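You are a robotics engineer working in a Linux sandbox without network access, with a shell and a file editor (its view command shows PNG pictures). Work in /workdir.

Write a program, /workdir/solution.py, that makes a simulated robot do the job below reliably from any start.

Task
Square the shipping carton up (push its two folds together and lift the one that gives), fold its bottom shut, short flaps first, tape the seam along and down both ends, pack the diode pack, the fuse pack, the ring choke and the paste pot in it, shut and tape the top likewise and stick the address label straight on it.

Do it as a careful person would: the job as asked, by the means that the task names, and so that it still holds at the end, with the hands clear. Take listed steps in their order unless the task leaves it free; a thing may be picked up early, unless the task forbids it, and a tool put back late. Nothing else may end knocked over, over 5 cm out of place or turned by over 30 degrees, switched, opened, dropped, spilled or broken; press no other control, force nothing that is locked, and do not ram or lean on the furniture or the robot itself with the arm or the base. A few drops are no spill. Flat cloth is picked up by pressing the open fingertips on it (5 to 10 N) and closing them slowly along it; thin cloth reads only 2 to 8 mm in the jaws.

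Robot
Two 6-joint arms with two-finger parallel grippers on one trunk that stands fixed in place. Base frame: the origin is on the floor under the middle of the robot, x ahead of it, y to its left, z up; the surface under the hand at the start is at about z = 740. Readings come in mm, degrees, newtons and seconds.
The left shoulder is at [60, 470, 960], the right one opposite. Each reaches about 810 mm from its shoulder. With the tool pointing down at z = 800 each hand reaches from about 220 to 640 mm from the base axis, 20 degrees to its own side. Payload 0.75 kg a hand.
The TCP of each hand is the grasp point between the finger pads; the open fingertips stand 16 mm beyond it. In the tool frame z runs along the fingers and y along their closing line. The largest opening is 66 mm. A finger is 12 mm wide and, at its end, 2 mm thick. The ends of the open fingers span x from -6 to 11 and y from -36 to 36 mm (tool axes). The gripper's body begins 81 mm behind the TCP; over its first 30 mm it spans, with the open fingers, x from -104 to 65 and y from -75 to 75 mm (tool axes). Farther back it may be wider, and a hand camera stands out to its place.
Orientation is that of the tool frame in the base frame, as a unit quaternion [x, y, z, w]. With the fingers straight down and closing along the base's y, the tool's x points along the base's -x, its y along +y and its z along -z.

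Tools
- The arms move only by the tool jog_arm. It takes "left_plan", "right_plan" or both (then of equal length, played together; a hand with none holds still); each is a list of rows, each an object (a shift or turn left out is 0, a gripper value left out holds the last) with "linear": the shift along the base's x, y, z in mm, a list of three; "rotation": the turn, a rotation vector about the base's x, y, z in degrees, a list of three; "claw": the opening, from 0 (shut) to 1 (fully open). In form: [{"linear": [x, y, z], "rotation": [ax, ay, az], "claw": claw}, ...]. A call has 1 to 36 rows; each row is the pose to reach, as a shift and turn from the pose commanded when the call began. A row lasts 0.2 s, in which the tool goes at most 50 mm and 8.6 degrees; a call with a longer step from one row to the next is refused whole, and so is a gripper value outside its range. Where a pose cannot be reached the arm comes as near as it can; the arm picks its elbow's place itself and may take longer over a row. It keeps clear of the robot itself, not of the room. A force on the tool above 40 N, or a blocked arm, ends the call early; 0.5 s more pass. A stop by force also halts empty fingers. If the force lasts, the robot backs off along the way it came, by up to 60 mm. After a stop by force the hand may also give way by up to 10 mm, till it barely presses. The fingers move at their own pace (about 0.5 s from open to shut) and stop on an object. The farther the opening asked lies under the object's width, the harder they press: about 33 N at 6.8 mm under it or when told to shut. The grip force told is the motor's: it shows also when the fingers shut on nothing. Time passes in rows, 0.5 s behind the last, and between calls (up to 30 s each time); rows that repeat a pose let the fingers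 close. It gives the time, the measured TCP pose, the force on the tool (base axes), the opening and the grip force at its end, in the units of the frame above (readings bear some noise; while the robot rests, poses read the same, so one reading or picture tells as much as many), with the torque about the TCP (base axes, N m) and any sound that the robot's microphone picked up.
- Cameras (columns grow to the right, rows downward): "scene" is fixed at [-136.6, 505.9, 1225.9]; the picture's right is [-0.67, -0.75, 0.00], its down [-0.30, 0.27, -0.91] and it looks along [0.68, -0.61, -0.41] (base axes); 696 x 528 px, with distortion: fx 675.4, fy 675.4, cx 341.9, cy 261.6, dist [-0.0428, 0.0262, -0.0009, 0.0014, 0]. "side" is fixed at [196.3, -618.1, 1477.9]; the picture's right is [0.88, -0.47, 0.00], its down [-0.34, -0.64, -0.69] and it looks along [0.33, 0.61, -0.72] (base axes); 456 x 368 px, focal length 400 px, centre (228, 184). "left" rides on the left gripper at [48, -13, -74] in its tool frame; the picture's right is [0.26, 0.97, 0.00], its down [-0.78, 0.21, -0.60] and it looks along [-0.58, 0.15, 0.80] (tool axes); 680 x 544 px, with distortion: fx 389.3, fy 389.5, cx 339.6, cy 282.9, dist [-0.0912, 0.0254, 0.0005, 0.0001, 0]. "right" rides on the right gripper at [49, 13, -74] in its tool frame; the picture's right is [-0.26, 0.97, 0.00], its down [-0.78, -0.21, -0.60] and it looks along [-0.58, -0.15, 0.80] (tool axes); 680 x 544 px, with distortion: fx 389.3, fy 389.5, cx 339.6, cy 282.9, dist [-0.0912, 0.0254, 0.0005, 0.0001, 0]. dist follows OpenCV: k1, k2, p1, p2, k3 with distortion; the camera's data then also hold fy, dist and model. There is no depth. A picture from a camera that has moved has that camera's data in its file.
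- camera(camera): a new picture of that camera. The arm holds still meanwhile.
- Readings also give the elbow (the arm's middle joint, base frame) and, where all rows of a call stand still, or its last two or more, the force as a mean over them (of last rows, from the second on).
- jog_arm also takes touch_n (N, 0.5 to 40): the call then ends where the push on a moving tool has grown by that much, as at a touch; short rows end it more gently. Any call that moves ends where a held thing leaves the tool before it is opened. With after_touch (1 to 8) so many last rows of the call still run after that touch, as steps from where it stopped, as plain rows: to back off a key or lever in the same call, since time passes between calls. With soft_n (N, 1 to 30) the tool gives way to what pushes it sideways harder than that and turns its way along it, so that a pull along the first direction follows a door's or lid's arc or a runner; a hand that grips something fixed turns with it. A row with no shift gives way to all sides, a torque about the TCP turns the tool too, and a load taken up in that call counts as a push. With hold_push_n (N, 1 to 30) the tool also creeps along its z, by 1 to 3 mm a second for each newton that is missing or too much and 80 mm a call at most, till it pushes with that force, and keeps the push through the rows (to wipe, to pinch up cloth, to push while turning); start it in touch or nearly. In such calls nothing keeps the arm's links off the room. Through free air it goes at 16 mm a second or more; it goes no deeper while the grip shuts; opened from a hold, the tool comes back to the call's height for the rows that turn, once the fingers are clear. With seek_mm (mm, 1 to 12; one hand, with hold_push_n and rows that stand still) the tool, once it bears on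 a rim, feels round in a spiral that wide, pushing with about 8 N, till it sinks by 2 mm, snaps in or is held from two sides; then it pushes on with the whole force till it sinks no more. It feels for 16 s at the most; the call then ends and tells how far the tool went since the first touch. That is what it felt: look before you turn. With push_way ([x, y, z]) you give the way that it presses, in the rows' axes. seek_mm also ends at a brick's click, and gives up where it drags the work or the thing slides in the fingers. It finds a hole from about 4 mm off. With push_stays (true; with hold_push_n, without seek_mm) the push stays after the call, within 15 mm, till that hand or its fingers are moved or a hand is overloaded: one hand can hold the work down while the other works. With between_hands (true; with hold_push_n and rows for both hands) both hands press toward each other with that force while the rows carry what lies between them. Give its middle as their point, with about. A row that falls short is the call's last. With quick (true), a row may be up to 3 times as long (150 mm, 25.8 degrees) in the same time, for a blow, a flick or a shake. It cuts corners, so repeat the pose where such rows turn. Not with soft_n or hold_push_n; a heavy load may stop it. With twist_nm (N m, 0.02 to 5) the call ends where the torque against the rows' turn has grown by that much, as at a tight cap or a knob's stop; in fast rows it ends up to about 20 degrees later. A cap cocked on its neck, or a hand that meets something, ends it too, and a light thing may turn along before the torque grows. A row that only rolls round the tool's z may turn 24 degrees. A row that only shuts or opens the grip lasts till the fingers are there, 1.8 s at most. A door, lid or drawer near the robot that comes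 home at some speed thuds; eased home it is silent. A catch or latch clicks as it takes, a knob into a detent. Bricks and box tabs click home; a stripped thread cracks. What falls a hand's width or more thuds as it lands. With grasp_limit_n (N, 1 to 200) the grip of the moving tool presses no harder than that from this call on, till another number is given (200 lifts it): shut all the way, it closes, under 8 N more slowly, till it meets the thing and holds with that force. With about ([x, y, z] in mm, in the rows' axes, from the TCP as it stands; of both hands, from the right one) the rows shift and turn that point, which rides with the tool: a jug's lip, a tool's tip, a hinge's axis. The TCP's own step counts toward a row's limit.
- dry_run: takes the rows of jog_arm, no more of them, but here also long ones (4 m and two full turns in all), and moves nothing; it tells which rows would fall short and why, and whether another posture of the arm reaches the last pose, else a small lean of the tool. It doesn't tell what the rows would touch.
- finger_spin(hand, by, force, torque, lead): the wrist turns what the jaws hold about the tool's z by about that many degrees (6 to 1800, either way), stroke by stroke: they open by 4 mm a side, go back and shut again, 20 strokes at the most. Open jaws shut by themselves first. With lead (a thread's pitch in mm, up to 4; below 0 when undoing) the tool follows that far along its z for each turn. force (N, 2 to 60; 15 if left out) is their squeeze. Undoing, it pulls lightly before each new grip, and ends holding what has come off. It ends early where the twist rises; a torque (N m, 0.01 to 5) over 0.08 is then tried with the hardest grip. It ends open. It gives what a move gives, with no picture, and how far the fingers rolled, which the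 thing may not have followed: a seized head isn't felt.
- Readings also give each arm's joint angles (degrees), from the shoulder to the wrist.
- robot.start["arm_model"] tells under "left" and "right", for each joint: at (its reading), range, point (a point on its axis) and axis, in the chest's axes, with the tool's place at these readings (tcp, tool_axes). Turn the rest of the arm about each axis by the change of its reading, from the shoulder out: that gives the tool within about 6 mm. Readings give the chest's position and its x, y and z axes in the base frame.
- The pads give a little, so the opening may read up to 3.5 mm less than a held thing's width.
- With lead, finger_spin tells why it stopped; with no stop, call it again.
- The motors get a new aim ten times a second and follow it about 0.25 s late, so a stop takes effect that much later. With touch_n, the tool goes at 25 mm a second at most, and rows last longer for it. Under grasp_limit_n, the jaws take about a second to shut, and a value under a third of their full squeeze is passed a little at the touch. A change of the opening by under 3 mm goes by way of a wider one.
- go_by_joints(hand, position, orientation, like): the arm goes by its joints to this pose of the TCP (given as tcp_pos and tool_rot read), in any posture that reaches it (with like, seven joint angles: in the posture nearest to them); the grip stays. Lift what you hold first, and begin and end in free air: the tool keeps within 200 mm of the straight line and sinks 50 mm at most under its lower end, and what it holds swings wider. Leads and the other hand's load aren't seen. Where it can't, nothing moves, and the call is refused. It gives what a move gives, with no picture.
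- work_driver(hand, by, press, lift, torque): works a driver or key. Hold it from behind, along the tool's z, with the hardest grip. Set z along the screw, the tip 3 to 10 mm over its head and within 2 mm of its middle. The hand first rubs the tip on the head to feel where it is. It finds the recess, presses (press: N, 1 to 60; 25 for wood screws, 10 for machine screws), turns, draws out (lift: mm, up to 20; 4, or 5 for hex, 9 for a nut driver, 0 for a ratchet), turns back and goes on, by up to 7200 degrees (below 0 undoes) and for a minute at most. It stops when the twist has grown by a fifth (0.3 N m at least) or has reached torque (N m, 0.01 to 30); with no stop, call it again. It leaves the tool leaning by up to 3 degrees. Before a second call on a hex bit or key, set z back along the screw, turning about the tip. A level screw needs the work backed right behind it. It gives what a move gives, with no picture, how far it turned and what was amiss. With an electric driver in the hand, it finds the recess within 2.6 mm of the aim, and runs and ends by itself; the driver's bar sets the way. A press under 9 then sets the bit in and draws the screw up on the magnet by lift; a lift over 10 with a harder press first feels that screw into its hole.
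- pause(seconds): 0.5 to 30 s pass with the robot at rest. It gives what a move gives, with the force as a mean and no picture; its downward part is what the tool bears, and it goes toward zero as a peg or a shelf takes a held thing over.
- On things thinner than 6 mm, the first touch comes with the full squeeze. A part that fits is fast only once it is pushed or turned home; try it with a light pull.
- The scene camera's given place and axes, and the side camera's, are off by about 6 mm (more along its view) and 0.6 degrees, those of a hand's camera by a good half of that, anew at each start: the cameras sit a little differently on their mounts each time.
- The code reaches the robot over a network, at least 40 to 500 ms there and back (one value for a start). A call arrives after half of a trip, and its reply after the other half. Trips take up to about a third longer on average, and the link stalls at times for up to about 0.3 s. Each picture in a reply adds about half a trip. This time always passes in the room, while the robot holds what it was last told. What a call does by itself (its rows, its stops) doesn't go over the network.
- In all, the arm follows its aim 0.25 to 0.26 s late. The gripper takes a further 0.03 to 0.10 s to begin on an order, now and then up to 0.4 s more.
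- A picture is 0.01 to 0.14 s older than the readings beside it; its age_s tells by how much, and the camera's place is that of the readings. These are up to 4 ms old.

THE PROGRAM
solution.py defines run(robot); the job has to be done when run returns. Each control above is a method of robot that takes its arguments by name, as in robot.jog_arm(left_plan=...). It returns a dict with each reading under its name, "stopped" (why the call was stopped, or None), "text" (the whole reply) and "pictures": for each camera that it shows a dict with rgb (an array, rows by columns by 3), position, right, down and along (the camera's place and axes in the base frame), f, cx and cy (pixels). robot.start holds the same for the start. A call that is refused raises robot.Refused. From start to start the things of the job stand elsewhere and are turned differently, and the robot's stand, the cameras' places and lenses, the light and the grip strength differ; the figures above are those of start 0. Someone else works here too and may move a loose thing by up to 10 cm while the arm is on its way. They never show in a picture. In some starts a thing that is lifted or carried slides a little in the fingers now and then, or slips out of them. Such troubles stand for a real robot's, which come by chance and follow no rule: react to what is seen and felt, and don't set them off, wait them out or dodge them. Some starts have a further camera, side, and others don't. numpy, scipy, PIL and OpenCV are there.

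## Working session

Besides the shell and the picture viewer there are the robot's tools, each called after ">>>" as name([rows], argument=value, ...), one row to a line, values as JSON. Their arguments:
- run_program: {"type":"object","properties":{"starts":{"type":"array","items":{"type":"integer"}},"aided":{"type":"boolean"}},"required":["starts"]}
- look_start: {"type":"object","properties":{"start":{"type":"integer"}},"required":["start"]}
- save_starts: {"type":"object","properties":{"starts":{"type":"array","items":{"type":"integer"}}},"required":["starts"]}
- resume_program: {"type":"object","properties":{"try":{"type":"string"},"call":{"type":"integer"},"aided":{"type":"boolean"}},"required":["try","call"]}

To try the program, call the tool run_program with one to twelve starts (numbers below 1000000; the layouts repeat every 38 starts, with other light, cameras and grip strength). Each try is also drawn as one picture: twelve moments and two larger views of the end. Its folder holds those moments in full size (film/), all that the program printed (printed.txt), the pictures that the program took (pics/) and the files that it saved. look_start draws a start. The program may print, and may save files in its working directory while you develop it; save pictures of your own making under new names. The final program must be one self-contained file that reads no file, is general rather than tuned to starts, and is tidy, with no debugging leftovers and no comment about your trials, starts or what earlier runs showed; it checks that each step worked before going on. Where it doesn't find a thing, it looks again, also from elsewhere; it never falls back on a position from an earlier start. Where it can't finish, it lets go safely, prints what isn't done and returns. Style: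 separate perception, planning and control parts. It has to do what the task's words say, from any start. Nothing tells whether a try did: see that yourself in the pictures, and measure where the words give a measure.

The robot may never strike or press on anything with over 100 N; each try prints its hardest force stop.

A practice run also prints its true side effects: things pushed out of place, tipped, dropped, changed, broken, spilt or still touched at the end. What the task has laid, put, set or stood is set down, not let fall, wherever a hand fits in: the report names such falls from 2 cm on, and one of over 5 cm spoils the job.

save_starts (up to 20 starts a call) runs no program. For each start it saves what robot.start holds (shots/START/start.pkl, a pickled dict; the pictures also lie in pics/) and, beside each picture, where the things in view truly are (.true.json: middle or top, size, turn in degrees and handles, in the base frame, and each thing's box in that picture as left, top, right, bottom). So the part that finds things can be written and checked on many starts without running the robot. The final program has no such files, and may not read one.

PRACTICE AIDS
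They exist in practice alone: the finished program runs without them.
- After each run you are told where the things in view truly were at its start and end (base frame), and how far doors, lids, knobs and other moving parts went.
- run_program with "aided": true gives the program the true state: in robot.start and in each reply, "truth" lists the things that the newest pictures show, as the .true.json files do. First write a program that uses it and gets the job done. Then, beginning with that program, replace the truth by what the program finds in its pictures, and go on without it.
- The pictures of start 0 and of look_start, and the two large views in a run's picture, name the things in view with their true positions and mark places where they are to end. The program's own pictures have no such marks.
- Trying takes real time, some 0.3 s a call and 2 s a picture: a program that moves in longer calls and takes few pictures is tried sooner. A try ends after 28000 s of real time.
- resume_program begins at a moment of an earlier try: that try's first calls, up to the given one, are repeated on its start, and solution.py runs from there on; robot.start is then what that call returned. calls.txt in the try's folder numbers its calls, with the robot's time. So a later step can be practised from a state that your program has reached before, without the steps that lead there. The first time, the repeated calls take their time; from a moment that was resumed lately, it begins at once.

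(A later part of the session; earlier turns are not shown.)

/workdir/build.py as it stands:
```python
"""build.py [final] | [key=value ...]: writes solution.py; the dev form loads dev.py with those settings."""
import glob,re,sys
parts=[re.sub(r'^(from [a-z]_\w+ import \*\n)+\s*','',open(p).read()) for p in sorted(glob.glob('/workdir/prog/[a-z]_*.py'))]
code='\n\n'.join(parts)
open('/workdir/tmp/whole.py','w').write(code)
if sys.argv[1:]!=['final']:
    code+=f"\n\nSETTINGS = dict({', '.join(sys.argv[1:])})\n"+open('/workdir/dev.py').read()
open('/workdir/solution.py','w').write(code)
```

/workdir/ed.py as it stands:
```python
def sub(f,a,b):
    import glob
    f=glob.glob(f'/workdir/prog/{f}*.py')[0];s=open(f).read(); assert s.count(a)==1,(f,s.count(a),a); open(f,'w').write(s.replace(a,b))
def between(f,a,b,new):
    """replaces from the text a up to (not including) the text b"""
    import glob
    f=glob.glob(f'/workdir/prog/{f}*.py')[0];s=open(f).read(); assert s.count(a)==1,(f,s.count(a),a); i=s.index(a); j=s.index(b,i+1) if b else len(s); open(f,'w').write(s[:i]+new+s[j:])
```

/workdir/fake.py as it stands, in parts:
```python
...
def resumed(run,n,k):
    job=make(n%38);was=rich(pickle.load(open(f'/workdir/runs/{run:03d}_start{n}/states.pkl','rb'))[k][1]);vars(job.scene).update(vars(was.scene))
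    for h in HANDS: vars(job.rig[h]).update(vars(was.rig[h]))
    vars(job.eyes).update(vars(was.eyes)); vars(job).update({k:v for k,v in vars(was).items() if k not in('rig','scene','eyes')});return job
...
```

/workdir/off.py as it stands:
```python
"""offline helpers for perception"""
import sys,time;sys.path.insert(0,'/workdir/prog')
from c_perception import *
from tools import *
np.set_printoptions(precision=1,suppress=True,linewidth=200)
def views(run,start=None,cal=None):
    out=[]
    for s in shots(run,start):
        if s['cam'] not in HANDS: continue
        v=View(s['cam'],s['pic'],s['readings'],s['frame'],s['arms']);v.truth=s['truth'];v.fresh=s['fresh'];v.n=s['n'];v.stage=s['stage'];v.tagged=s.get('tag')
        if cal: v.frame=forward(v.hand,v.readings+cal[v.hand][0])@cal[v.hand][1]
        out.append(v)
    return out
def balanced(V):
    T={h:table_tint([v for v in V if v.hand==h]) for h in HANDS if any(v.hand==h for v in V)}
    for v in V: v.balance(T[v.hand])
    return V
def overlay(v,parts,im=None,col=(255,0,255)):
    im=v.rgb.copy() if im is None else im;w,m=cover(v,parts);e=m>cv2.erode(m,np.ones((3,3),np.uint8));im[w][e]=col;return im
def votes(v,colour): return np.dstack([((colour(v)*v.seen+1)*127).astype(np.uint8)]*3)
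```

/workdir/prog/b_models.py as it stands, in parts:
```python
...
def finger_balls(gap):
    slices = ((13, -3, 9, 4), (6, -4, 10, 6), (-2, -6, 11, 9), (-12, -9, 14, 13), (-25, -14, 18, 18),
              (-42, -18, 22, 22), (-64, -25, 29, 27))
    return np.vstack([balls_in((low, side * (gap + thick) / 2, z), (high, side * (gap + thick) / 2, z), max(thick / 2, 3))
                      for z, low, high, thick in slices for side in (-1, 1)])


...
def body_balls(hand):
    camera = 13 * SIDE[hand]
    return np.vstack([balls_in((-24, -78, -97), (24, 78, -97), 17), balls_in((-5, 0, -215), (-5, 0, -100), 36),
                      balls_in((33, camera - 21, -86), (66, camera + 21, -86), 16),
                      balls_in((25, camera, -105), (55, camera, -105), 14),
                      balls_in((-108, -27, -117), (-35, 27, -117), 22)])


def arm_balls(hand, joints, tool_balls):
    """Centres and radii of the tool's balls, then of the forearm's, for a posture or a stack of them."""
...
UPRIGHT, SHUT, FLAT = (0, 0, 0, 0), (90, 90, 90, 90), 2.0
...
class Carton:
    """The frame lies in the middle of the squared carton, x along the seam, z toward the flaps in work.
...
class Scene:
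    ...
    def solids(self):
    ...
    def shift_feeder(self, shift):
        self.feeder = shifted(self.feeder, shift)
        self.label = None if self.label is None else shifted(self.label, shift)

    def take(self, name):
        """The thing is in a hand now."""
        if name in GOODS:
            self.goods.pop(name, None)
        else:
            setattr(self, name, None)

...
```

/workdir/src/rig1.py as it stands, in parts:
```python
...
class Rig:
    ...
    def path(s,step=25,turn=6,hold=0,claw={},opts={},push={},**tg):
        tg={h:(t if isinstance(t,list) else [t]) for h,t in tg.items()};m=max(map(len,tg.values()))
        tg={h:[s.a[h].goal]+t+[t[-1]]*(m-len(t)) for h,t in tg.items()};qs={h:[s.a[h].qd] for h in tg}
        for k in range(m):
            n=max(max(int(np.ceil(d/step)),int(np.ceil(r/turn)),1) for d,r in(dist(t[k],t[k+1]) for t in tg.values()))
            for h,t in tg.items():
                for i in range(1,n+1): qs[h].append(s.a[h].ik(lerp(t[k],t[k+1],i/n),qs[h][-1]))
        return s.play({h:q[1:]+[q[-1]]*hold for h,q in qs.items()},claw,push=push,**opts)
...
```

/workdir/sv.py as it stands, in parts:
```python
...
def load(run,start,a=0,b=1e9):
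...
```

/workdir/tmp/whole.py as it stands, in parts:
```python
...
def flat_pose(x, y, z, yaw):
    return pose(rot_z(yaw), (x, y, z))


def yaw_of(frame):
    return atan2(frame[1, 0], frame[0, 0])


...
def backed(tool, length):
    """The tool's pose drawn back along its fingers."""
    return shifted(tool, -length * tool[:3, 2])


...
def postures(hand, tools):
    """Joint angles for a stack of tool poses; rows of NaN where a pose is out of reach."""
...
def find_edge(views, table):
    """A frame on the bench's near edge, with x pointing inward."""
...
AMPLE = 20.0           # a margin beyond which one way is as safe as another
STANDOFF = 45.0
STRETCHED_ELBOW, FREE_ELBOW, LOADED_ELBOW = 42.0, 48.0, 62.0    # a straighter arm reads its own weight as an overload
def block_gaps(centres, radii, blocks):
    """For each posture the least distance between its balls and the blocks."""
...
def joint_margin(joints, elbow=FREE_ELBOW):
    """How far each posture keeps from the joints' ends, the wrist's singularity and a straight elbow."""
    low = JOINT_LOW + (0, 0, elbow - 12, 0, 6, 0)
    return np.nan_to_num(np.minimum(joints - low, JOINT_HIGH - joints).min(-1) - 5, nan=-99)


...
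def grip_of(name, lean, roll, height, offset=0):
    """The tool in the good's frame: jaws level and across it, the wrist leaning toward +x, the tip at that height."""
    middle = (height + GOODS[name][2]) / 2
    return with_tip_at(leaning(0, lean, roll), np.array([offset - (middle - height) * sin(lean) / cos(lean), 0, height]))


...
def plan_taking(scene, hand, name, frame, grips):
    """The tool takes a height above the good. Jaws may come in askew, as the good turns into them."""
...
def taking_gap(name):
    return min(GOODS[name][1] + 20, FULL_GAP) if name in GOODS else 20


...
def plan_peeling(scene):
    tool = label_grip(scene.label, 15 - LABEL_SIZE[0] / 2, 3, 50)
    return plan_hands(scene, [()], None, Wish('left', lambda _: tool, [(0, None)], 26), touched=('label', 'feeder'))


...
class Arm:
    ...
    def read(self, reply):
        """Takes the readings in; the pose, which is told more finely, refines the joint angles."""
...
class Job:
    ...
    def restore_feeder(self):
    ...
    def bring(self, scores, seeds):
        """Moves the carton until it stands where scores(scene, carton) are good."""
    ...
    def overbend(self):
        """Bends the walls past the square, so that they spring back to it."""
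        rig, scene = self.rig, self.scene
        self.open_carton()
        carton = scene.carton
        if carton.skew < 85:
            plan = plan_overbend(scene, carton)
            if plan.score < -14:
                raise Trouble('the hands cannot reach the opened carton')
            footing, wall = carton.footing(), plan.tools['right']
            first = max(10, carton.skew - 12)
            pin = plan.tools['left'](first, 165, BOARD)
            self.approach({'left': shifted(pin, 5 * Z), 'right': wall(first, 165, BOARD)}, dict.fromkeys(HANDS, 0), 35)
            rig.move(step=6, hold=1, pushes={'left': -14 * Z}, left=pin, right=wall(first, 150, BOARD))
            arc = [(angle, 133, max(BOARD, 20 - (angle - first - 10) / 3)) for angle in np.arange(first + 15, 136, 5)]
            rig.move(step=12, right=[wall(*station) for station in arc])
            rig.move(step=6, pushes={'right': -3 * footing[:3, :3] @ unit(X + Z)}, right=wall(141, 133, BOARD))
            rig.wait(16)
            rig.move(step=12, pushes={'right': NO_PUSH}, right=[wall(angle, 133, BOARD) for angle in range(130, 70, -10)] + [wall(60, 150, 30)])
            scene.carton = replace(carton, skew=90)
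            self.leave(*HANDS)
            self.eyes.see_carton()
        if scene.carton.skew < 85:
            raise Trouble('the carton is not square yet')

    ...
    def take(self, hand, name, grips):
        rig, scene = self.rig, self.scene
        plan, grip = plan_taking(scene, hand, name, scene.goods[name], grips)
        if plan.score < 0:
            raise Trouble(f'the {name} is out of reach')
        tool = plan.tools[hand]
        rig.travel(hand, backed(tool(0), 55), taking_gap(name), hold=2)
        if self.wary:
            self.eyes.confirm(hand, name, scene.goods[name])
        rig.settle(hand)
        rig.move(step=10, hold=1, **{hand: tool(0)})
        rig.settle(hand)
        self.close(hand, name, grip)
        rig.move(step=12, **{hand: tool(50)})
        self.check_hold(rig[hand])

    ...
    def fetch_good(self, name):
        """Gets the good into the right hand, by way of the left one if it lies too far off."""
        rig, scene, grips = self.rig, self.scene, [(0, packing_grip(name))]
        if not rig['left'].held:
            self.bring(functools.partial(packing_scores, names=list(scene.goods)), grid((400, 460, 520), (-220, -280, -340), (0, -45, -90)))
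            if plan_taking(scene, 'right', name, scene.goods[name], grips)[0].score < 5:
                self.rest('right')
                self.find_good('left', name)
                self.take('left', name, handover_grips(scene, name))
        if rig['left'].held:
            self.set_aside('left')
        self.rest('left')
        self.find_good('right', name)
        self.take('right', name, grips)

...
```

```bash
cd /workdir && cat > tmp/t13.py <<'E'
import sys,os;sys.path.insert(0,'/workdir');os.environ['nobuild']='1'
from fake import *
def show(tag,s,name):
    print(tag,name)
    for lean in (34,42,50,57):
        for roll in (0,):
            g=grip_of(name,lean,roll,8);p,_=plan_taking(s,'left',name,s.goods[name],[(0,g)])
            t=p.tools['left'];front=finger_balls(round(taking_gap(name)));B=np.vstack([front,body_balls('left')]);res={}
            for tool in (backed(t(0),45),t(0),t(50),backed(t(50),45)):
                q=postures('left',tool);c,r=arm_balls('left',q,B)
                for k,v in s.solids().items():
                    if k==name: continue
                    n=len(front)*(k in('table','tray'));gp=np.array([block_gaps(c[i:i+1],r[i:i+1],v) for i in range(n,len(r))]);i=gp.argmin()
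                    if gp[i]<res.get(k,(8,))[0]: res[k]=(round(gp[i]),B[i+n,:3].round() if i+n<len(B) else 'arm')
                res['j']=min(res.get('j',99),round(joint_margin(q,42)))
            print('  ',lean,round(p.score),res)
j=resumed(70,12,11);show('12',j.scene,'fuse pack')
j=resumed(70,23,13);show('23',j.scene,'paste pot')
j=resumed(68,5,2);s=j.scene;s.edge[0,3]=330;s.carton=Carton(flat_pose(460,-232,s.table+45,-10),up=UPRIGHT,down=SHUT);s.take('diode pack');s.shift_feeder(np.array([-52,130,0]));show('5',s,'fuse pack')
E
python tmp/t13.py; grep -n "def find_edge" -A32 prog/c_perception.py; grep -n "def finger_balls" -B3 -A32 prog/b_models.py
```

```text
12 fuse pack
   34 -11 {'j': 2, 'paste pot': (-1, array([  9., -39., -25.]))}
   42 0 {'j': 2, 'paste pot': (1, array([  9., -39., -25.]))}
   50 -10 {'j': 2, 'ring choke': (2, array([ 50., -18., -86.])), 'paste pot': (0, array([  9., -39., -25.]))}
   57 -11 {'j': 1, 'tray': (-1, array([ 50., -18., -86.])), 'ring choke': (2, array([ 50., -18., -86.])), 'paste pot': (-1, array([  2., -41., -42.]))}
23 paste pot
   34 -27 {'j': -17}
   42 -10 {'j': 0}
   50 -11 {'j': -1}
   57 -11 {'j': -1, 'tray': (1, array([ 50., -18., -86.]))}
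5 fuse pack
   34 -12 {'j': -1, 'paste pot': (-2, array([  9., -39., -25.]))}
   42 -11 {'j': -1, 'paste pot': (-1, array([  9., -39., -25.]))}
   50 -12 {'j': 0, 'ring choke': (4, array([ 50., -18., -86.])), 'paste pot': (-2, array([  2., -41., -42.]))}
   57 -14 {'j': -3, 'table': (8, array([ 50., -18., -86.])), 'tray': (-4, array([ 50., -18., -86.])), 'ring choke': (4, array([ 16., -44., -64.])), 'paste pot': (-4, array([ -7., -41., -42.]))}
406:def find_edge(views, table):
407-    """A frame on the bench's near edge, with x pointing inward."""
408-    ends = np.array([(280, -650, table), (280, 250, table)])
409-
410-    def parts(values):
411-        edge = ends + np.outer(np.clip((values[0] + values[1], values[0] - values[1]), -120, 120), X)
412-        return [np.array([point + depth * X for point in pair for depth in (0, 410 - point[0])])
413-                for pair in itertools.pairwise(np.linspace(*edge, 7))]
414-
415-    values, _ = fit(views, bench_colour, parts, (16, 8), 4)
416-    return flat_pose(280 + values[0], -200, table, atan2(values[1], 450))
417-
418-
419-def seen_values(view, image, points):
420-    """The image's values at those of the points that the view sees."""
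421-    pixels = view.project(points).round().astype(int)
422-    columns, rows = pixels[((pixels >= 0) & (pixels < PICTURE)).all(1)].T
423-    return image[rows, columns][view.seen[rows, columns]]
424-
425-
426-def patch(middle, half, height):
427-    """Points that fill a level rectangle."""
428-    return np.array([(middle[0] + x, middle[1] + y, height) for x in range(-half[0], half[0] + 1, 3) for y in range(-half[1], half[1] + 1, 3)])
429-
430-
431-def share_of(views, colour, points):
432-    """In what share of the points, as far as the views see them, the colour shows."""
433-    votes = np.concatenate([seen_values(view, colour(view), points) for view in views])
434-    return np.mean(votes > 0) if len(votes) > len(points) / 4 else np.nan
33-
34-
35-@functools.cache
36:def finger_balls(gap):
37-    slices = ((13, -3, 9, 4), (6, -4, 10, 6), (-2, -6, 11, 9), (-12, -9, 14, 13), (-25, -14, 18, 18),
38-              (-42, -18, 22, 22), (-64, -25, 29, 27))
39-    return np.vstack([balls_in((low, side * (gap + thick) / 2, z), (high, side * (gap + thick) / 2, z), max(thick / 2, 3))
40-                      for z, low, high, thick in slices for side in (-1, 1)])
41-
42-
43-def wedge_depth(width, gap):
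44-    """How far behind their tips the tapering fingers, at that opening, fill a slot of that width."""
45-    return np.interp((width - gap) / 2, (2, 8, 16, 22), (0, 16, 36, 56))
46-
47-
48-@functools.cache
49-def body_balls(hand):
50-    camera = 13 * SIDE[hand]
51-    return np.vstack([balls_in((-24, -78, -97), (24, 78, -97), 17), balls_in((-5, 0, -215), (-5, 0, -100), 36),
52-                      balls_in((33, camera - 21, -86), (66, camera + 21, -86), 16),
53-                      balls_in((25, camera, -105), (55, camera, -105), 14),
54-                      balls_in((-108, -27, -117), (-35, 27, -117), 22)])
55-
56-
57-def arm_balls(hand, joints, tool_balls):
58-    """Centres and radii of the tool's balls, then of the forearm's, for a posture or a stack of them."""
59-    rotations, elbow, wrist = links(hand, joints)
60-    tcp = wrist + WRIST_TO_TCP * rotations[5][..., 2]
61-    share = np.linspace(0, 1, 8)[:, None]
62-    forearm = elbow[..., None, :] * (1 - share) + wrist[..., None, :] * share
63-    tool = tcp[..., None, :] + tool_balls[:, :3] @ np.swapaxes(rotations[5], -1, -2)
64-    return np.concatenate([tool, forearm], -2), np.append(tool_balls[:, 3], (62, 55, 45, 40, 40, 40, 38, 40))
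65-
66-
67-LENGTH, WIDTH, HEIGHT, FLAP, BOARD = 200.0, 140.0, 91.0, 70.0, 3.5
68-SHORT_HINGE, LONG_HINGE = 42.0, 45.5
```

```bash
cd /workdir && python - <<'E'
from ed import *
sub('f_',"""        plan, grip = plan_taking(scene, hand, name, scene.goods[name], grips)
        if plan.score < 0:""","""        plan, grip = plan_taking(scene, hand, name, scene.goods[name], grips)
        if plan.score < GRAZING:""")
sub('f_',"if plan.score < -14:","if plan.score < GRAZING:")
sub('d_p',"STANDOFF = 45.0","GRAZING = -15.0        # the score of a way that lacks 5 mm or degrees, which the generous models make up for\nSTANDOFF = 45.0")
sub('f_',"""            if not rig['left'].held:
                self.bring(labelling_scores""","""            if not rig['left'].held:
                if plan_peeling(scene).score < 0:
                    self.restore_feeder()
                self.bring(labelling_scores""")
E
tail -n1 runs/068_start{5,6,10}/out.txt runs/069_start16/out.txt runs/067*/out.txt; grep "== [2-9]" runs/064_start0/out.txt runs/070_start12/out.txt | cut -c1-100; python - <<'E'
from sv import *
for s in (5,6,24):
    V=[v for v in load(68,s) if v.stage==1 and 'survey' in v.tag]
    print(s,len(V),find_edge(V,741)[:3,3],yaw_of(find_edge(V,741)))
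E
```

```text
==> runs/068_start5/out.txt <==
== end call 52 t0 real 204 cpu 14

==> runs/068_start6/out.txt <==
== end call 52 t0 real 209 cpu 13

==> runs/068_start10/out.txt <==
== end call 57 t0 real 215 cpu 14

==> runs/069_start16/out.txt <==
== end call 83 t0 real 303 cpu 19

==> runs/067_start0/out.txt <==
== end call 464 t0 real 615 cpu 17
runs/064_start0/out.txt:== 7 taping the bottom call 213 t558 real 0
runs/064_start0/out.txt:== 8 turning the carton over call 275 t0 real 277
runs/064_start0/out.txt:== 9 packing the diode pack call 327 t0 real 427
runs/070_start12/out.txt:== 2 making room call 52 t0 real 206
runs/070_start12/out.txt:== 3 opening the carton call 67 t0 real 246
runs/070_start12/out.txt:== 4 squaring the carton call 109 t0 real 372
runs/070_start12/out.txt:== 5 standing the carton up call 127 t0 real 467
runs/070_start12/out.txt:== 6 folding the short bottom flaps call 141 t0 real 537
runs/070_start12/out.txt:== 7 folding the long bottom flaps call 159 t0 real 601
runs/070_start12/out.txt:== 8 taping the bottom call 208 t0 real 758
runs/070_start12/out.txt:== 9 turning the carton over call 363 t0 real 1351
5 8 [ 332. -200.  741.] 0.25464623227285355
6 8 [ 278. -200.  741.] -0.38196620472902554
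24 8 [ 230. -200.  741.] 0.5092824049775255
```

```bash
cd /workdir && ls patch.py 2>/dev/null; python build.py && python -c "import ast;ast.parse(open('solution.py').read())" && python -m pyflakes tmp/whole.py 2>&1 | head
```

```text
python3.13: No module named pyflakes
```

>>> run_program(starts=[39,41,5,6,11,13,16,22,24,27,29,68], aided=true)

```text
start 39: the program ran to its end; ended at 1771 s after 763 calls; force stops 0; side effects: none; picture: runs/071_start39/film.png
truly, at the start (base frame, mm): shipping carton middle [465.0, -10.0, 742.0], turned -76.0 degrees; diode pack middle [597.0, 307.0, 759.0], turned -83.0 degrees; shipping carton inside top [426.0, -19.0, 813.0], turned -76.0 degrees; fuse pack middle [609.0, 210.0, 760.0], turned -83.0 degrees; ring choke middle [521.0, 300.0, 756.0], turned -83.0 degrees; paste pot middle [533.0, 206.0, 760.0], turned -83.0 degrees; address label middle [331.0, 206.0, 815.0], turned -91.0 degrees; label feeder middle [357.0, 206.0, 777.0], turned -91.0 degrees; shipping carton left bottom flap middle [383.0, 1.0, 748.0], turned to 0.0 degrees (shut 90.0, open 0.0); shipping carton front bottom flap middle [386.0, -29.0, 742.0], turned to 0.0 degrees (shut 90.0, open 0.0); shipping carton back bottom flap middle [419.0, -165.0, 751.0], turned to 0.0 degrees (shut 90.0, open 0.0); shipping carton left wall middle [458.0, 20.0, 748.0], turned to 2.0 degrees (shut 90.0, open 0.0); shipping carton right bottom flap middle [430.0, -193.0, 744.0], turned to -0.0 degrees (shut 90.0, open 0.0); shipping carton back wall middle [498.0, -146.0, 751.0], turned to 178.0 degrees (shut 90.0, open 0.0); shipping carton right wall middle [505.0, -175.0, 744.0], turned to 2.0 degrees (shut 90.0, open 0.0);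 goods tray middle [565.0, 260.0, 746.0], turned -83.0 degrees
truly, at the end (base frame, mm): shipping carton middle [395.0, -143.0, 787.0], turned -180.0 degrees; diode pack middle [416.0, -47.0, 760.0], turned -88.0 degrees; shipping carton inside top [395.0, -72.0, 748.0], turned -180.0 degrees; fuse pack middle [365.0, -38.0, 761.0], turned -87.0 degrees; ring choke middle [410.0, -119.0, 757.0], turned -173.0 degrees; paste pot middle [356.0, -118.0, 762.0], turned 168.0 degrees; address label middle [391.0, -50.0, 835.0], turned -89.0 degrees; label feeder middle [358.0, 205.0, 777.0], turned -90.0 degrees; shipping carton front top flap middle [395.0, -108.0, 833.0], turned to 90.1 degrees (shut 90.0, open 0.0); red tape gun middle [534.0, -420.0, 769.0], turned -9.0 degrees; shipping carton right top flap middle [326.0, -70.0, 829.0], turned to 89.8 degrees (shut 90.0, open 0.0); goods tray middle [565.0, 260.0, 746.0], turned -83.0 degrees; shipping carton left top flap middle [458.0, -73.0, 829.0], turned to 89.8 degrees (shut 90.0, open 0.0); shipping carton right wall middle [290.0, -72.0, 787.0], turned to 87.5 degrees (shut 90.0, open 0.0); shipping carton front bottom flap middle [395.0, -108.0, 742.0], turned to 90.0 degrees (shut 90.0, open 0.0); shipping carton back top flap middle [389.0, -36.0, 833.0], turned to 90.1 degrees (shut 90.0, open 0.0)
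truly, parts that move: shipping carton left bottom flap turns from 90 (shut) to 0 (open) degrees: 0 at the start, 0 to 111.4 on the way, 89.7 at the end; shipping carton front bottom flap turns from 90 (shut) to 0 (open) degrees: 0 at the start, -6.7 to 90.4 on the way, 90 at the end; shipping carton back bottom flap turns from 90 (shut) to 0 (open) degrees: 0 at the start, -7.8 to 90.4 on the way, 90 at the end; shipping carton left wall turns from 90 (shut) to 0 (open) degrees: 2 at the start, 2 to 135 on the way, 87.5 at the end; shipping carton right bottom flap turns from 90 (shut) to 0 (open) degrees: -0 at the start, -1.3 to 125.6 on the way, 89.7 at the end; shipping carton back wall turns from 90 (shut) to 0 (open) degrees: 178 at the start, 45 to 178 on the way, 92.5 at the end; shipping carton right wall turns from 90 (shut) to 0 (open) degrees: 2 at the start, 2 to 135 on the way, 87.5 at the end; shipping carton left top flap turns from 90 (shut) to 0 (open) degrees: 0 at the start, 0 to 131.4 on the way, 89.8 at the end

start 41: the program ran to its end; ended at 2170 s after 826 calls; force stops 2, the hardest at 40 N; side effects: none; picture: runs/071_start41/film.png
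truly, at the start (base frame, mm): shipping carton middle [477.0, -161.0, 742.0], turned -126.0 degrees; diode pack middle [688.0, 153.0, 759.0], turned 179.0 degrees; shipping carton inside top [445.0, -137.0, 813.0], turned -126.0 degrees; fuse pack middle [591.0, 155.0, 760.0], turned 179.0 degrees; ring choke middle [692.0, 229.0, 756.0], turned 179.0 degrees; paste pot middle [597.0, 231.0, 760.0], turned 179.0 degrees; address label middle [358.0, 162.0, 815.0], turned -108.0 degrees; shipping carton back bottom flap middle [328.0, -225.0, 751.0], turned to 0.0 degrees (shut 90.0, open 0.0); shipping carton front bottom flap middle [411.0, -112.0, 742.0], turned to 0.0 degrees (shut 90.0, open 0.0); shipping carton left bottom flap middle [432.0, -90.0, 748.0], turned to 0.0 degrees (shut 90.0, open 0.0); shipping carton right bottom flap middle [313.0, -251.0, 744.0], turned to -0.0 degrees (shut 90.0, open 0.0); shipping carton back wall middle [394.0, -273.0, 751.0], turned to 178.0 degrees (shut 90.0, open 0.0); shipping carton left wall middle [495.0, -136.0, 748.0], turned to 2.0 degrees (shut 90.0, open 0.0); shipping carton right wall middle [376.0, -298.0, 744.0], turned to 2.0 degrees (shut 90.0, open 0.0); shipping carton back top flap middle [459.0, -321.0, 751.0], turned to 0.0 degrees (shut 90.0, open 0.0); shipping carton left top flap middle [557.0, -182.0, 748.0], turned to 0.0 degrees (shut 90.0, open 0.0)
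truly, at the end (base frame, mm): shipping carton middle [398.0, -145.0, 787.0], turned -179.0 degrees; diode pack middle [426.0, -45.0, 761.0], turned 93.0 degrees; shipping carton inside top [397.0, -73.0, 748.0], turned -179.0 degrees; fuse pack middle [358.0, -42.0, 762.0], turned -100.0 degrees; ring choke middle [416.0, -116.0, 757.0], turned 27.0 degrees; paste pot middle [360.0, -119.0, 762.0], turned 87.0 degrees; address label middle [392.0, -53.0, 835.0], turned -89.0 degrees; label feeder middle [385.0, 162.0, 777.0], turned -110.0 degrees; shipping carton front top flap middle [397.0, -109.0, 833.0], turned to 90.2 degrees (shut 90.0, open 0.0); red tape gun middle [475.0, -525.0, 769.0], turned -15.0 degrees; shipping carton right top flap middle [328.0, -73.0, 829.0], turned to 89.8 degrees (shut 90.0, open 0.0); shipping carton right wall middle [292.0, -75.0, 787.0], turned to 87.6 degrees (shut 90.0, open 0.0); shipping carton left top flap middle [460.0, -73.0, 829.0], turned to 89.8 degrees (shut 90.0, open 0.0); shipping carton front bottom flap middle [397.0, -109.0, 742.0], turned to 90.0 degrees (shut 90.0, open 0.0); shipping carton back top flap middle [390.0, -37.0, 833.0], turned to 90.2 degrees (shut 90.0, open 0.0); shipping carton left wall middle [496.0, -71.0, 787.0], turned to 87.6 degrees (shut 90.0, open 0.0)
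truly, parts that move: shipping carton back bottom flap turns from 90 (shut) to 0 (open) degrees: 0 at the start, 0 to 90.5 on the way, 90 at the end; shipping carton front bottom flap turns from 90 (shut) to 0 (open) degrees: 0 at the start, -0.3 to 90.4 on the way, 90 at the end; shipping carton left bottom flap turns from 90 (shut) to 0 (open) degrees: 0 at the start, 0 to 119.4 on the way, 89.7 at the end; shipping carton right bottom flap turns from 90 (shut) to 0 (open) degrees: -0 at the start, -0 to 125.8 on the way, 89.7 at the end; shipping carton back wall turns from 90 (shut) to 0 (open) degrees: 178 at the start, 45 to 178 on the way, 92.4 at the end; shipping carton left wall turns from 90 (shut) to 0 (open) degrees: 2 at the start, 2 to 135 on the way, 87.6 at the end; shipping carton right wall turns from 90 (shut) to 0 (open) degrees: 2 at the start, 2 to 135 on the way, 87.6 at the end; shipping carton back top flap turns from 90 (shut) to 0 (open) degrees: 0 at the start, -2.2 to 90.4 on the way, 90.2 at the end

start 5: the program ran to its end; ended at 1196 s after 478 calls; force stops 6, the hardest at 47 N; side effects: parcel label is still touched; picture: runs/071_start5/film.png
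truly, at the start (base frame, mm): shipping carton middle [502.0, -166.0, 742.0], turned -112.0 degrees; diode pack middle [646.0, 193.0, 759.0], turned -86.0 degrees; shipping carton inside top [465.0, -151.0, 813.0], turned -112.0 degrees; fuse pack middle [653.0, 96.0, 760.0], turned -86.0 degrees; ring choke middle [570.0, 191.0, 756.0], turned -86.0 degrees; paste pot middle [577.0, 96.0, 760.0], turned -86.0 degrees; address label middle [392.0, 87.0, 815.0], turned -84.0 degrees; shipping carton front bottom flap middle [426.0, -135.0, 742.0], turned to 0.0 degrees (shut 90.0, open 0.0); shipping carton left bottom flap middle [441.0, -109.0, 748.0], turned to 0.0 degrees (shut 90.0, open 0.0); shipping carton back bottom flap middle [374.0, -265.0, 751.0], turned to 0.0 degrees (shut 90.0, open 0.0); label feeder middle [418.0, 90.0, 777.0], turned -84.0 degrees; shipping carton right bottom flap middle [366.0, -294.0, 744.0], turned to -0.0 degrees (shut 90.0, open 0.0); shipping carton left wall middle [513.0, -138.0, 748.0], turned to 2.0 degrees (shut 90.0, open 0.0); shipping carton back wall middle [449.0, -296.0, 751.0], turned to 178.0 degrees (shut 90.0, open 0.0); shipping carton right wall middle [437.0, -324.0, 744.0], turned to 2.0 degrees (shut 90.0, open 0.0)
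truly, at the end (base frame, mm): shipping carton middle [461.0, -177.0, 856.0], turned -17.0 degrees; diode pack middle [647.0, 194.0, 759.0], turned -86.0 degrees; shipping carton inside top [482.0, -109.0, 896.0], turned -17.0 degrees; fuse pack middle [653.0, 97.0, 760.0], turned -86.0 degrees; ring choke middle [571.0, 192.0, 756.0], turned -86.0 degrees; paste pot middle [577.0, 98.0, 760.0], turned -86.0 degrees; address label middle [377.0, 88.0, 836.0], turned -93.0 degrees; label feeder middle [404.0, 92.0, 777.0], turned -86.0 degrees; shipping carton left top flap middle [389.0, -79.0, 779.0], turned to 1.1 degrees (shut 90.0, open 0.0); shipping carton left wall middle [388.0, -79.0, 856.0], turned to 87.3 degrees (shut 90.0, open 0.0); shipping carton back top flap middle [510.0, -43.0, 775.0], turned to 1.3 degrees (shut 90.0, open 0.0); shipping carton back wall middle [510.0, -42.0, 856.0], turned to 92.7 degrees (shut 90.0, open 0.0); shipping carton left bottom flap middle [422.0, -91.0, 898.0], turned to 89.8 degrees (shut 90.0, open 0.0); shipping carton back bottom flap middle [499.0, -76.0, 902.0], turned to 89.9 degrees (shut 90.0, open 0.0); goods tray middle [612.0, 150.0, 746.0], turned -86.0 degrees; shipping carton front bottom flap middle [472.0, -143.0, 902.0], turned to 90.1 degrees (shut 90.0, open 0.0)
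truly, parts that move: shipping carton front bottom flap turns from 90 (shut) to 0 (open) degrees: 0 at the start, -1.1 to 90.3 on the way, 90.1 at the end; shipping carton left bottom flap turns from 90 (shut) to 0 (open) degrees: 0 at the start, 0 to 111.1 on the way, 89.8 at the end; shipping carton back bottom flap turns from 90 (shut) to 0 (open) degrees: 0 at the start, -0.1 to 90.3 on the way, 89.9 at the end; shipping carton right bottom flap turns from 90 (shut) to 0 (open) degrees: -0 at the start, -0 to 126.2 on the way, 89.8 at the end; shipping carton left wall turns from 90 (shut) to 0 (open) degrees: 2 at the start, 2 to 135 on the way, 87.3 at the end; shipping carton back wall turns from 90 (shut) to 0 (open) degrees: 178 at the start, 45 to 178 on the way, 92.7 at the end; shipping carton right wall turns from 90 (shut) to 0 (open) degrees: 2 at the start, 2 to 135 on the way, 87.3 at the end; shipping carton right top flap turns from 90 (shut) to 0 (open) degrees: -0 at the start, -0.1 to 1.3 on the way, 1.2 at the end

start 6: the program ran to its end; ended at 1988 s after 755 calls; force stops 1, the hardest at 55 N; side effects: none; picture: runs/071_start6/film.png
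truly, at the start (base frame, mm): shipping carton middle [537.0, -134.0, 742.0], turned -103.0 degrees; diode pack middle [612.0, 157.0, 759.0], turned -95.0 degrees; shipping carton inside top [498.0, -125.0, 813.0], turned -103.0 degrees; fuse pack middle [604.0, 61.0, 760.0], turned -95.0 degrees; ring choke middle [537.0, 167.0, 756.0], turned -95.0 degrees; paste pot middle [528.0, 72.0, 760.0], turned -95.0 degrees; address label middle [353.0, 90.0, 815.0], turned -79.0 degrees; label feeder middle [379.0, 95.0, 777.0], turned -79.0 degrees; shipping carton back bottom flap middle [426.0, -252.0, 751.0], turned to 0.0 degrees (shut 90.0, open 0.0); shipping carton right bottom flap middle [423.0, -282.0, 744.0], turned to -0.0 degrees (shut 90.0, open 0.0); shipping carton front bottom flap middle [457.0, -116.0, 742.0], turned to 0.0 degrees (shut 90.0, open 0.0); shipping carton left bottom flap middle [468.0, -87.0, 748.0], turned to 0.0 degrees (shut 90.0, open 0.0); shipping carton back wall middle [505.0, -270.0, 751.0], turned to 178.0 degrees (shut 90.0, open 0.0); shipping carton right wall middle [498.0, -300.0, 744.0], turned to 2.0 degrees (shut 90.0, open 0.0); shipping carton left wall middle [544.0, -105.0, 748.0], turned to 2.0 degrees (shut 90.0, open 0.0); shipping carton back top flap middle [584.0, -289.0, 751.0], turned to 0.0 degrees (shut 90.0, open 0.0)
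truly, at the end (base frame, mm): shipping carton middle [389.0, -136.0, 787.0], turned -177.0 degrees; diode pack middle [403.0, -39.0, 760.0], turned -84.0 degrees; shipping carton inside top [385.0, -65.0, 748.0], turned -177.0 degrees; fuse pack middle [343.0, -37.0, 762.0], turned 95.0 degrees; ring choke middle [406.0, -108.0, 757.0], turned 129.0 degrees; paste pot middle [348.0, -112.0, 762.0], turned 124.0 degrees; address label middle [379.0, -48.0, 835.0], turned -86.0 degrees; shipping carton right top flap middle [316.0, -68.0, 829.0], turned to 89.9 degrees (shut 90.0, open 0.0); shipping carton back top flap middle [377.0, -29.0, 833.0], turned to 90.2 degrees (shut 90.0, open 0.0); shipping carton front top flap middle [387.0, -101.0, 833.0], turned to 90.2 degrees (shut 90.0, open 0.0); shipping carton back wall middle [375.0, 6.0, 787.0], turned to 92.5 degrees (shut 90.0, open 0.0); shipping carton right wall middle [280.0, -71.0, 787.0], turned to 87.5 degrees (shut 90.0, open 0.0); shipping carton left top flap middle [448.0, -62.0, 829.0], turned to 89.9 degrees (shut 90.0, open 0.0); shipping carton right bottom flap middle [316.0, -68.0, 745.0], turned to 89.7 degrees (shut 90.0, open 0.0); shipping carton back bottom flap middle [377.0, -29.0, 742.0], turned to 90.0 degrees (shut 90.0, open 0.0); shipping carton front bottom flap middle [387.0, -101.0, 742.0], turned to 90.0 degrees (shut 90.0, open 0.0)
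truly, parts that move: shipping carton back bottom flap turns from 90 (shut) to 0 (open) degrees: 0 at the start, -0.2 to 90.4 on the way, 90 at the end; shipping carton right bottom flap turns from 90 (shut) to 0 (open) degrees: -0 at the start, -0 to 125.7 on the way, 89.7 at the end; shipping carton front bottom flap turns from 90 (shut) to 0 (open) degrees: 0 at the start, -0.3 to 90.4 on the way, 90 at the end; shipping carton left bottom flap turns from 90 (shut) to 0 (open) degrees: 0 at the start, 0 to 111.3 on the way, 89.7 at the end; shipping carton back wall turns from 90 (shut) to 0 (open) degrees: 178 at the start, 45 to 178 on the way, 92.5 at the end; shipping carton right wall turns from 90 (shut) to 0 (open) degrees: 2 at the start, 2 to 135 on the way, 87.5 at the end; shipping carton left wall turns from 90 (shut) to 0 (open) degrees: 2 at the start, 2 to 92.2 on the way, 87.5 at the end; shipping carton back top flap turns from 90 (shut) to 0 (open) degrees: 0 at the start, -2.3 to 90.5 on the way, 90.2 at the end

start 11: the program ran to its end; ended at 338 s after 139 calls; force stops 0; side effects: none; picture: runs/071_start11/film.png
truly, at the start (base frame, mm): shipping carton middle [450.0, -51.0, 742.0], turned -82.0 degrees; diode pack middle [609.0, 203.0, 759.0], turned 98.0 degrees; shipping carton inside top [411.0, -57.0, 813.0], turned -82.0 degrees; fuse pack middle [596.0, 299.0, 760.0], turned 98.0 degrees; ring choke middle [685.0, 210.0, 756.0], turned 98.0 degrees; paste pot middle [672.0, 304.0, 760.0], turned 98.0 degrees; address label middle [430.0, 141.0, 815.0], turned -96.0 degrees; shipping carton left bottom flap middle [369.0, -32.0, 748.0], turned to 0.0 degrees (shut 90.0, open 0.0); shipping carton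 front bottom flap middle [369.0, -62.0, 742.0], turned to 0.0 degrees (shut 90.0, open 0.0); shipping carton left wall middle [446.0, -21.0, 748.0], turned to 2.0 degrees (shut 90.0, open 0.0); shipping carton back bottom flap middle [388.0, -201.0, 751.0], turned to 0.0 degrees (shut 90.0, open 0.0); shipping carton back wall middle [469.0, -190.0, 751.0], turned to 178.0 degrees (shut 90.0, open 0.0); shipping carton right bottom flap middle [396.0, -230.0, 744.0], turned to -0.0 degrees (shut 90.0, open 0.0); shipping carton left top flap middle [523.0, -11.0, 748.0], turned to 0.0 degrees (shut 90.0, open 0.0); shipping carton front top flap middle [531.0, -40.0, 742.0], turned to 0.0 degrees (shut 90.0, open 0.0); shipping carton right wall middle [473.0, -220.0, 744.0], turned to 2.0 degrees (shut 90.0, open 0.0)
truly, at the end (base frame, mm): shipping carton middle [409.0, -88.0, 742.0], turned 0.0 degrees; diode pack middle [609.0, 203.0, 759.0], turned 98.0 degrees; shipping carton inside top [409.0, -128.0, 813.0], turned 0.0 degrees; fuse pack middle [596.0, 299.0, 760.0], turned 98.0 degrees; ring choke middle [685.0, 210.0, 756.0], turned 98.0 degrees; paste pot middle [672.0, 304.0, 760.0], turned 98.0 degrees; address label middle [440.0, 150.0, 815.0], turned -99.0 degrees; red tape gun middle [497.0, -439.0, 769.0], turned 15.0 degrees; shipping carton left bottom flap middle [379.0, -166.0, 748.0], turned to 0.3 degrees (shut 90.0, open 0.0); shipping carton front bottom flap middle [409.0, -170.0, 742.0], turned to 0.1 degrees (shut 90.0, open 0.0); label feeder middle [466.0, 146.0, 777.0], turned -99.0 degrees; shipping carton left wall middle [379.0, -88.0, 748.0], turned to 2.0 degrees (shut 90.0, open 0.0); shipping carton back bottom flap middle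 [549.0, -171.0, 750.0], turned to 0.5 degrees (shut 90.0, open 0.0); shipping carton right bottom flap middle [579.0, -167.0, 744.0], turned to -0.1 degrees (shut 90.0, open 0.0); goods tray middle [641.0, 250.0, 746.0], turned 98.0 degrees
truly, parts that move: shipping carton left bottom flap turns from 90 (shut) to 0 (open) degrees: 0 at the start, 0 to 0.4 on the way, 0.3 at the end; shipping carton front bottom flap turns from 90 (shut) to 0 (open) degrees: 0 at the start, 0 to 0.1 on the way, 0.1 at the end; shipping carton left wall turns from 90 (shut) to 0 (open) degrees: 2 at the start, 2 to 2 on the way, 2 at the end; shipping carton back bottom flap turns from 90 (shut) to 0 (open) degrees: 0 at the start, 0 to 0.7 on the way, 0.5 at the end; shipping carton back wall turns from 90 (shut) to 0 (open) degrees: 178 at the start, 178 to 178 on the way, 178 at the end; shipping carton right bottom flap turns from 90 (shut) to 0 (open) degrees: -0 at the start, -0.2 to -0 on the way, -0.1 at the end; shipping carton left top flap turns from 90 (shut) to 0 (open) degrees: 0 at the start, 0 to 0.4 on the way, 0.4 at the end; shipping carton front top flap turns from 90 (shut) to 0 (open) degrees: 0 at the start, 0 to 0 on the way, 0 at the end

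start 13: the program ran to its end; ended at 1958 s after 766 calls; force stops 0; side effects: none; picture: runs/071_start13/film.png
truly, at the start (base frame, mm): shipping carton middle [528.0, -190.0, 742.0], turned -93.0 degrees; diode pack middle [629.0, 85.0, 759.0], turned 165.0 degrees; shipping carton inside top [488.0, -188.0, 813.0], turned -93.0 degrees; fuse pack middle [535.0, 109.0, 760.0], turned 165.0 degrees; ring choke middle [651.0, 157.0, 756.0], turned 165.0 degrees; paste pot middle [559.0, 182.0, 760.0], turned 165.0 degrees; address label middle [350.0, 76.0, 815.0], turned -72.0 degrees; shipping carton left bottom flap middle [452.0, -156.0, 748.0], turned to 0.0 degrees (shut 90.0, open 0.0); shipping carton front bottom flap middle [447.0, -186.0, 742.0], turned to 0.0 degrees (shut 90.0, open 0.0); label feeder middle [375.0, 84.0, 777.0], turned -72.0 degrees; shipping carton back bottom flap middle [440.0, -326.0, 751.0], turned to 0.0 degrees (shut 90.0, open 0.0); shipping carton left wall middle [529.0, -160.0, 748.0], turned to 2.0 degrees (shut 90.0, open 0.0); shipping carton right bottom flap middle [442.0, -356.0, 744.0], turned to -0.0 degrees (shut 90.0, open 0.0); shipping carton back wall middle [521.0, -330.0, 751.0], turned to 178.0 degrees (shut 90.0, open 0.0); shipping carton left top flap middle [607.0, -164.0, 748.0], turned to 0.0 degrees (shut 90.0, open 0.0); shipping carton front top flap middle [609.0, -194.0, 742.0], turned to 0.0 degrees (shut 90.0, open 0.0)
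truly, at the end (base frame, mm): shipping carton middle [401.0, -159.0, 787.0], turned 177.0 degrees; diode pack middle [425.0, -66.0, 760.0], turned 90.0 degrees; shipping carton inside top [404.0, -88.0, 748.0], turned 177.0 degrees; fuse pack middle [368.0, -52.0, 762.0], turned 80.0 degrees; ring choke middle [421.0, -131.0, 757.0], turned 8.0 degrees; paste pot middle [365.0, -130.0, 762.0], turned 25.0 degrees; address label middle [401.0, -68.0, 835.0], turned -92.0 degrees; shipping carton front top flap middle [403.0, -124.0, 833.0], turned to 90.1 degrees (shut 90.0, open 0.0); shipping carton right top flap middle [335.0, -83.0, 829.0], turned to 89.7 degrees (shut 90.0, open 0.0); shipping carton left top flap middle [467.0, -92.0, 829.0], turned to 89.8 degrees (shut 90.0, open 0.0); shipping carton right wall middle [300.0, -83.0, 787.0], turned to 87.4 degrees (shut 90.0, open 0.0); label feeder middle [366.0, 85.0, 777.0], turned -74.0 degrees; shipping carton front bottom flap middle [403.0, -124.0, 742.0], turned to 90.0 degrees (shut 90.0, open 0.0); shipping carton back top flap middle [400.0, -51.0, 833.0], turned to 90.0 degrees (shut 90.0, open 0.0); red tape gun middle [516.0, -583.0, 769.0], turned -11.0 degrees; shipping carton left wall middle [503.0, -92.0, 787.0], turned to 87.4 degrees (shut 90.0, open 0.0)
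truly, parts that move: shipping carton left bottom flap turns from 90 (shut) to 0 (open) degrees: 0 at the start, 0 to 111.3 on the way, 89.7 at the end; shipping carton front bottom flap turns from 90 (shut) to 0 (open) degrees: 0 at the start, -0.7 to 90.4 on the way, 90 at the end; shipping carton back bottom flap turns from 90 (shut) to 0 (open) degrees: 0 at the start, -0.4 to 90.3 on the way, 90 at the end; shipping carton left wall turns from 90 (shut) to 0 (open) degrees: 2 at the start, 2 to 92.1 on the way, 87.4 at the end; shipping carton right bottom flap turns from 90 (shut) to 0 (open) degrees: -0 at the start, -0 to 126.1 on the way, 89.7 at the end; shipping carton back wall turns from 90 (shut) to 0 (open) degrees: 178 at the start, 45 to 178 on the way, 92.6 at the end; shipping carton left top flap turns from 90 (shut) to 0 (open) degrees: 0 at the start, 0 to 131.2 on the way, 89.8 at the end; shipping carton front top flap turns from 90 (shut) to 0 (open) degrees: 0 at the start, -3.4 to 90.4 on the way, 90.1 at the end

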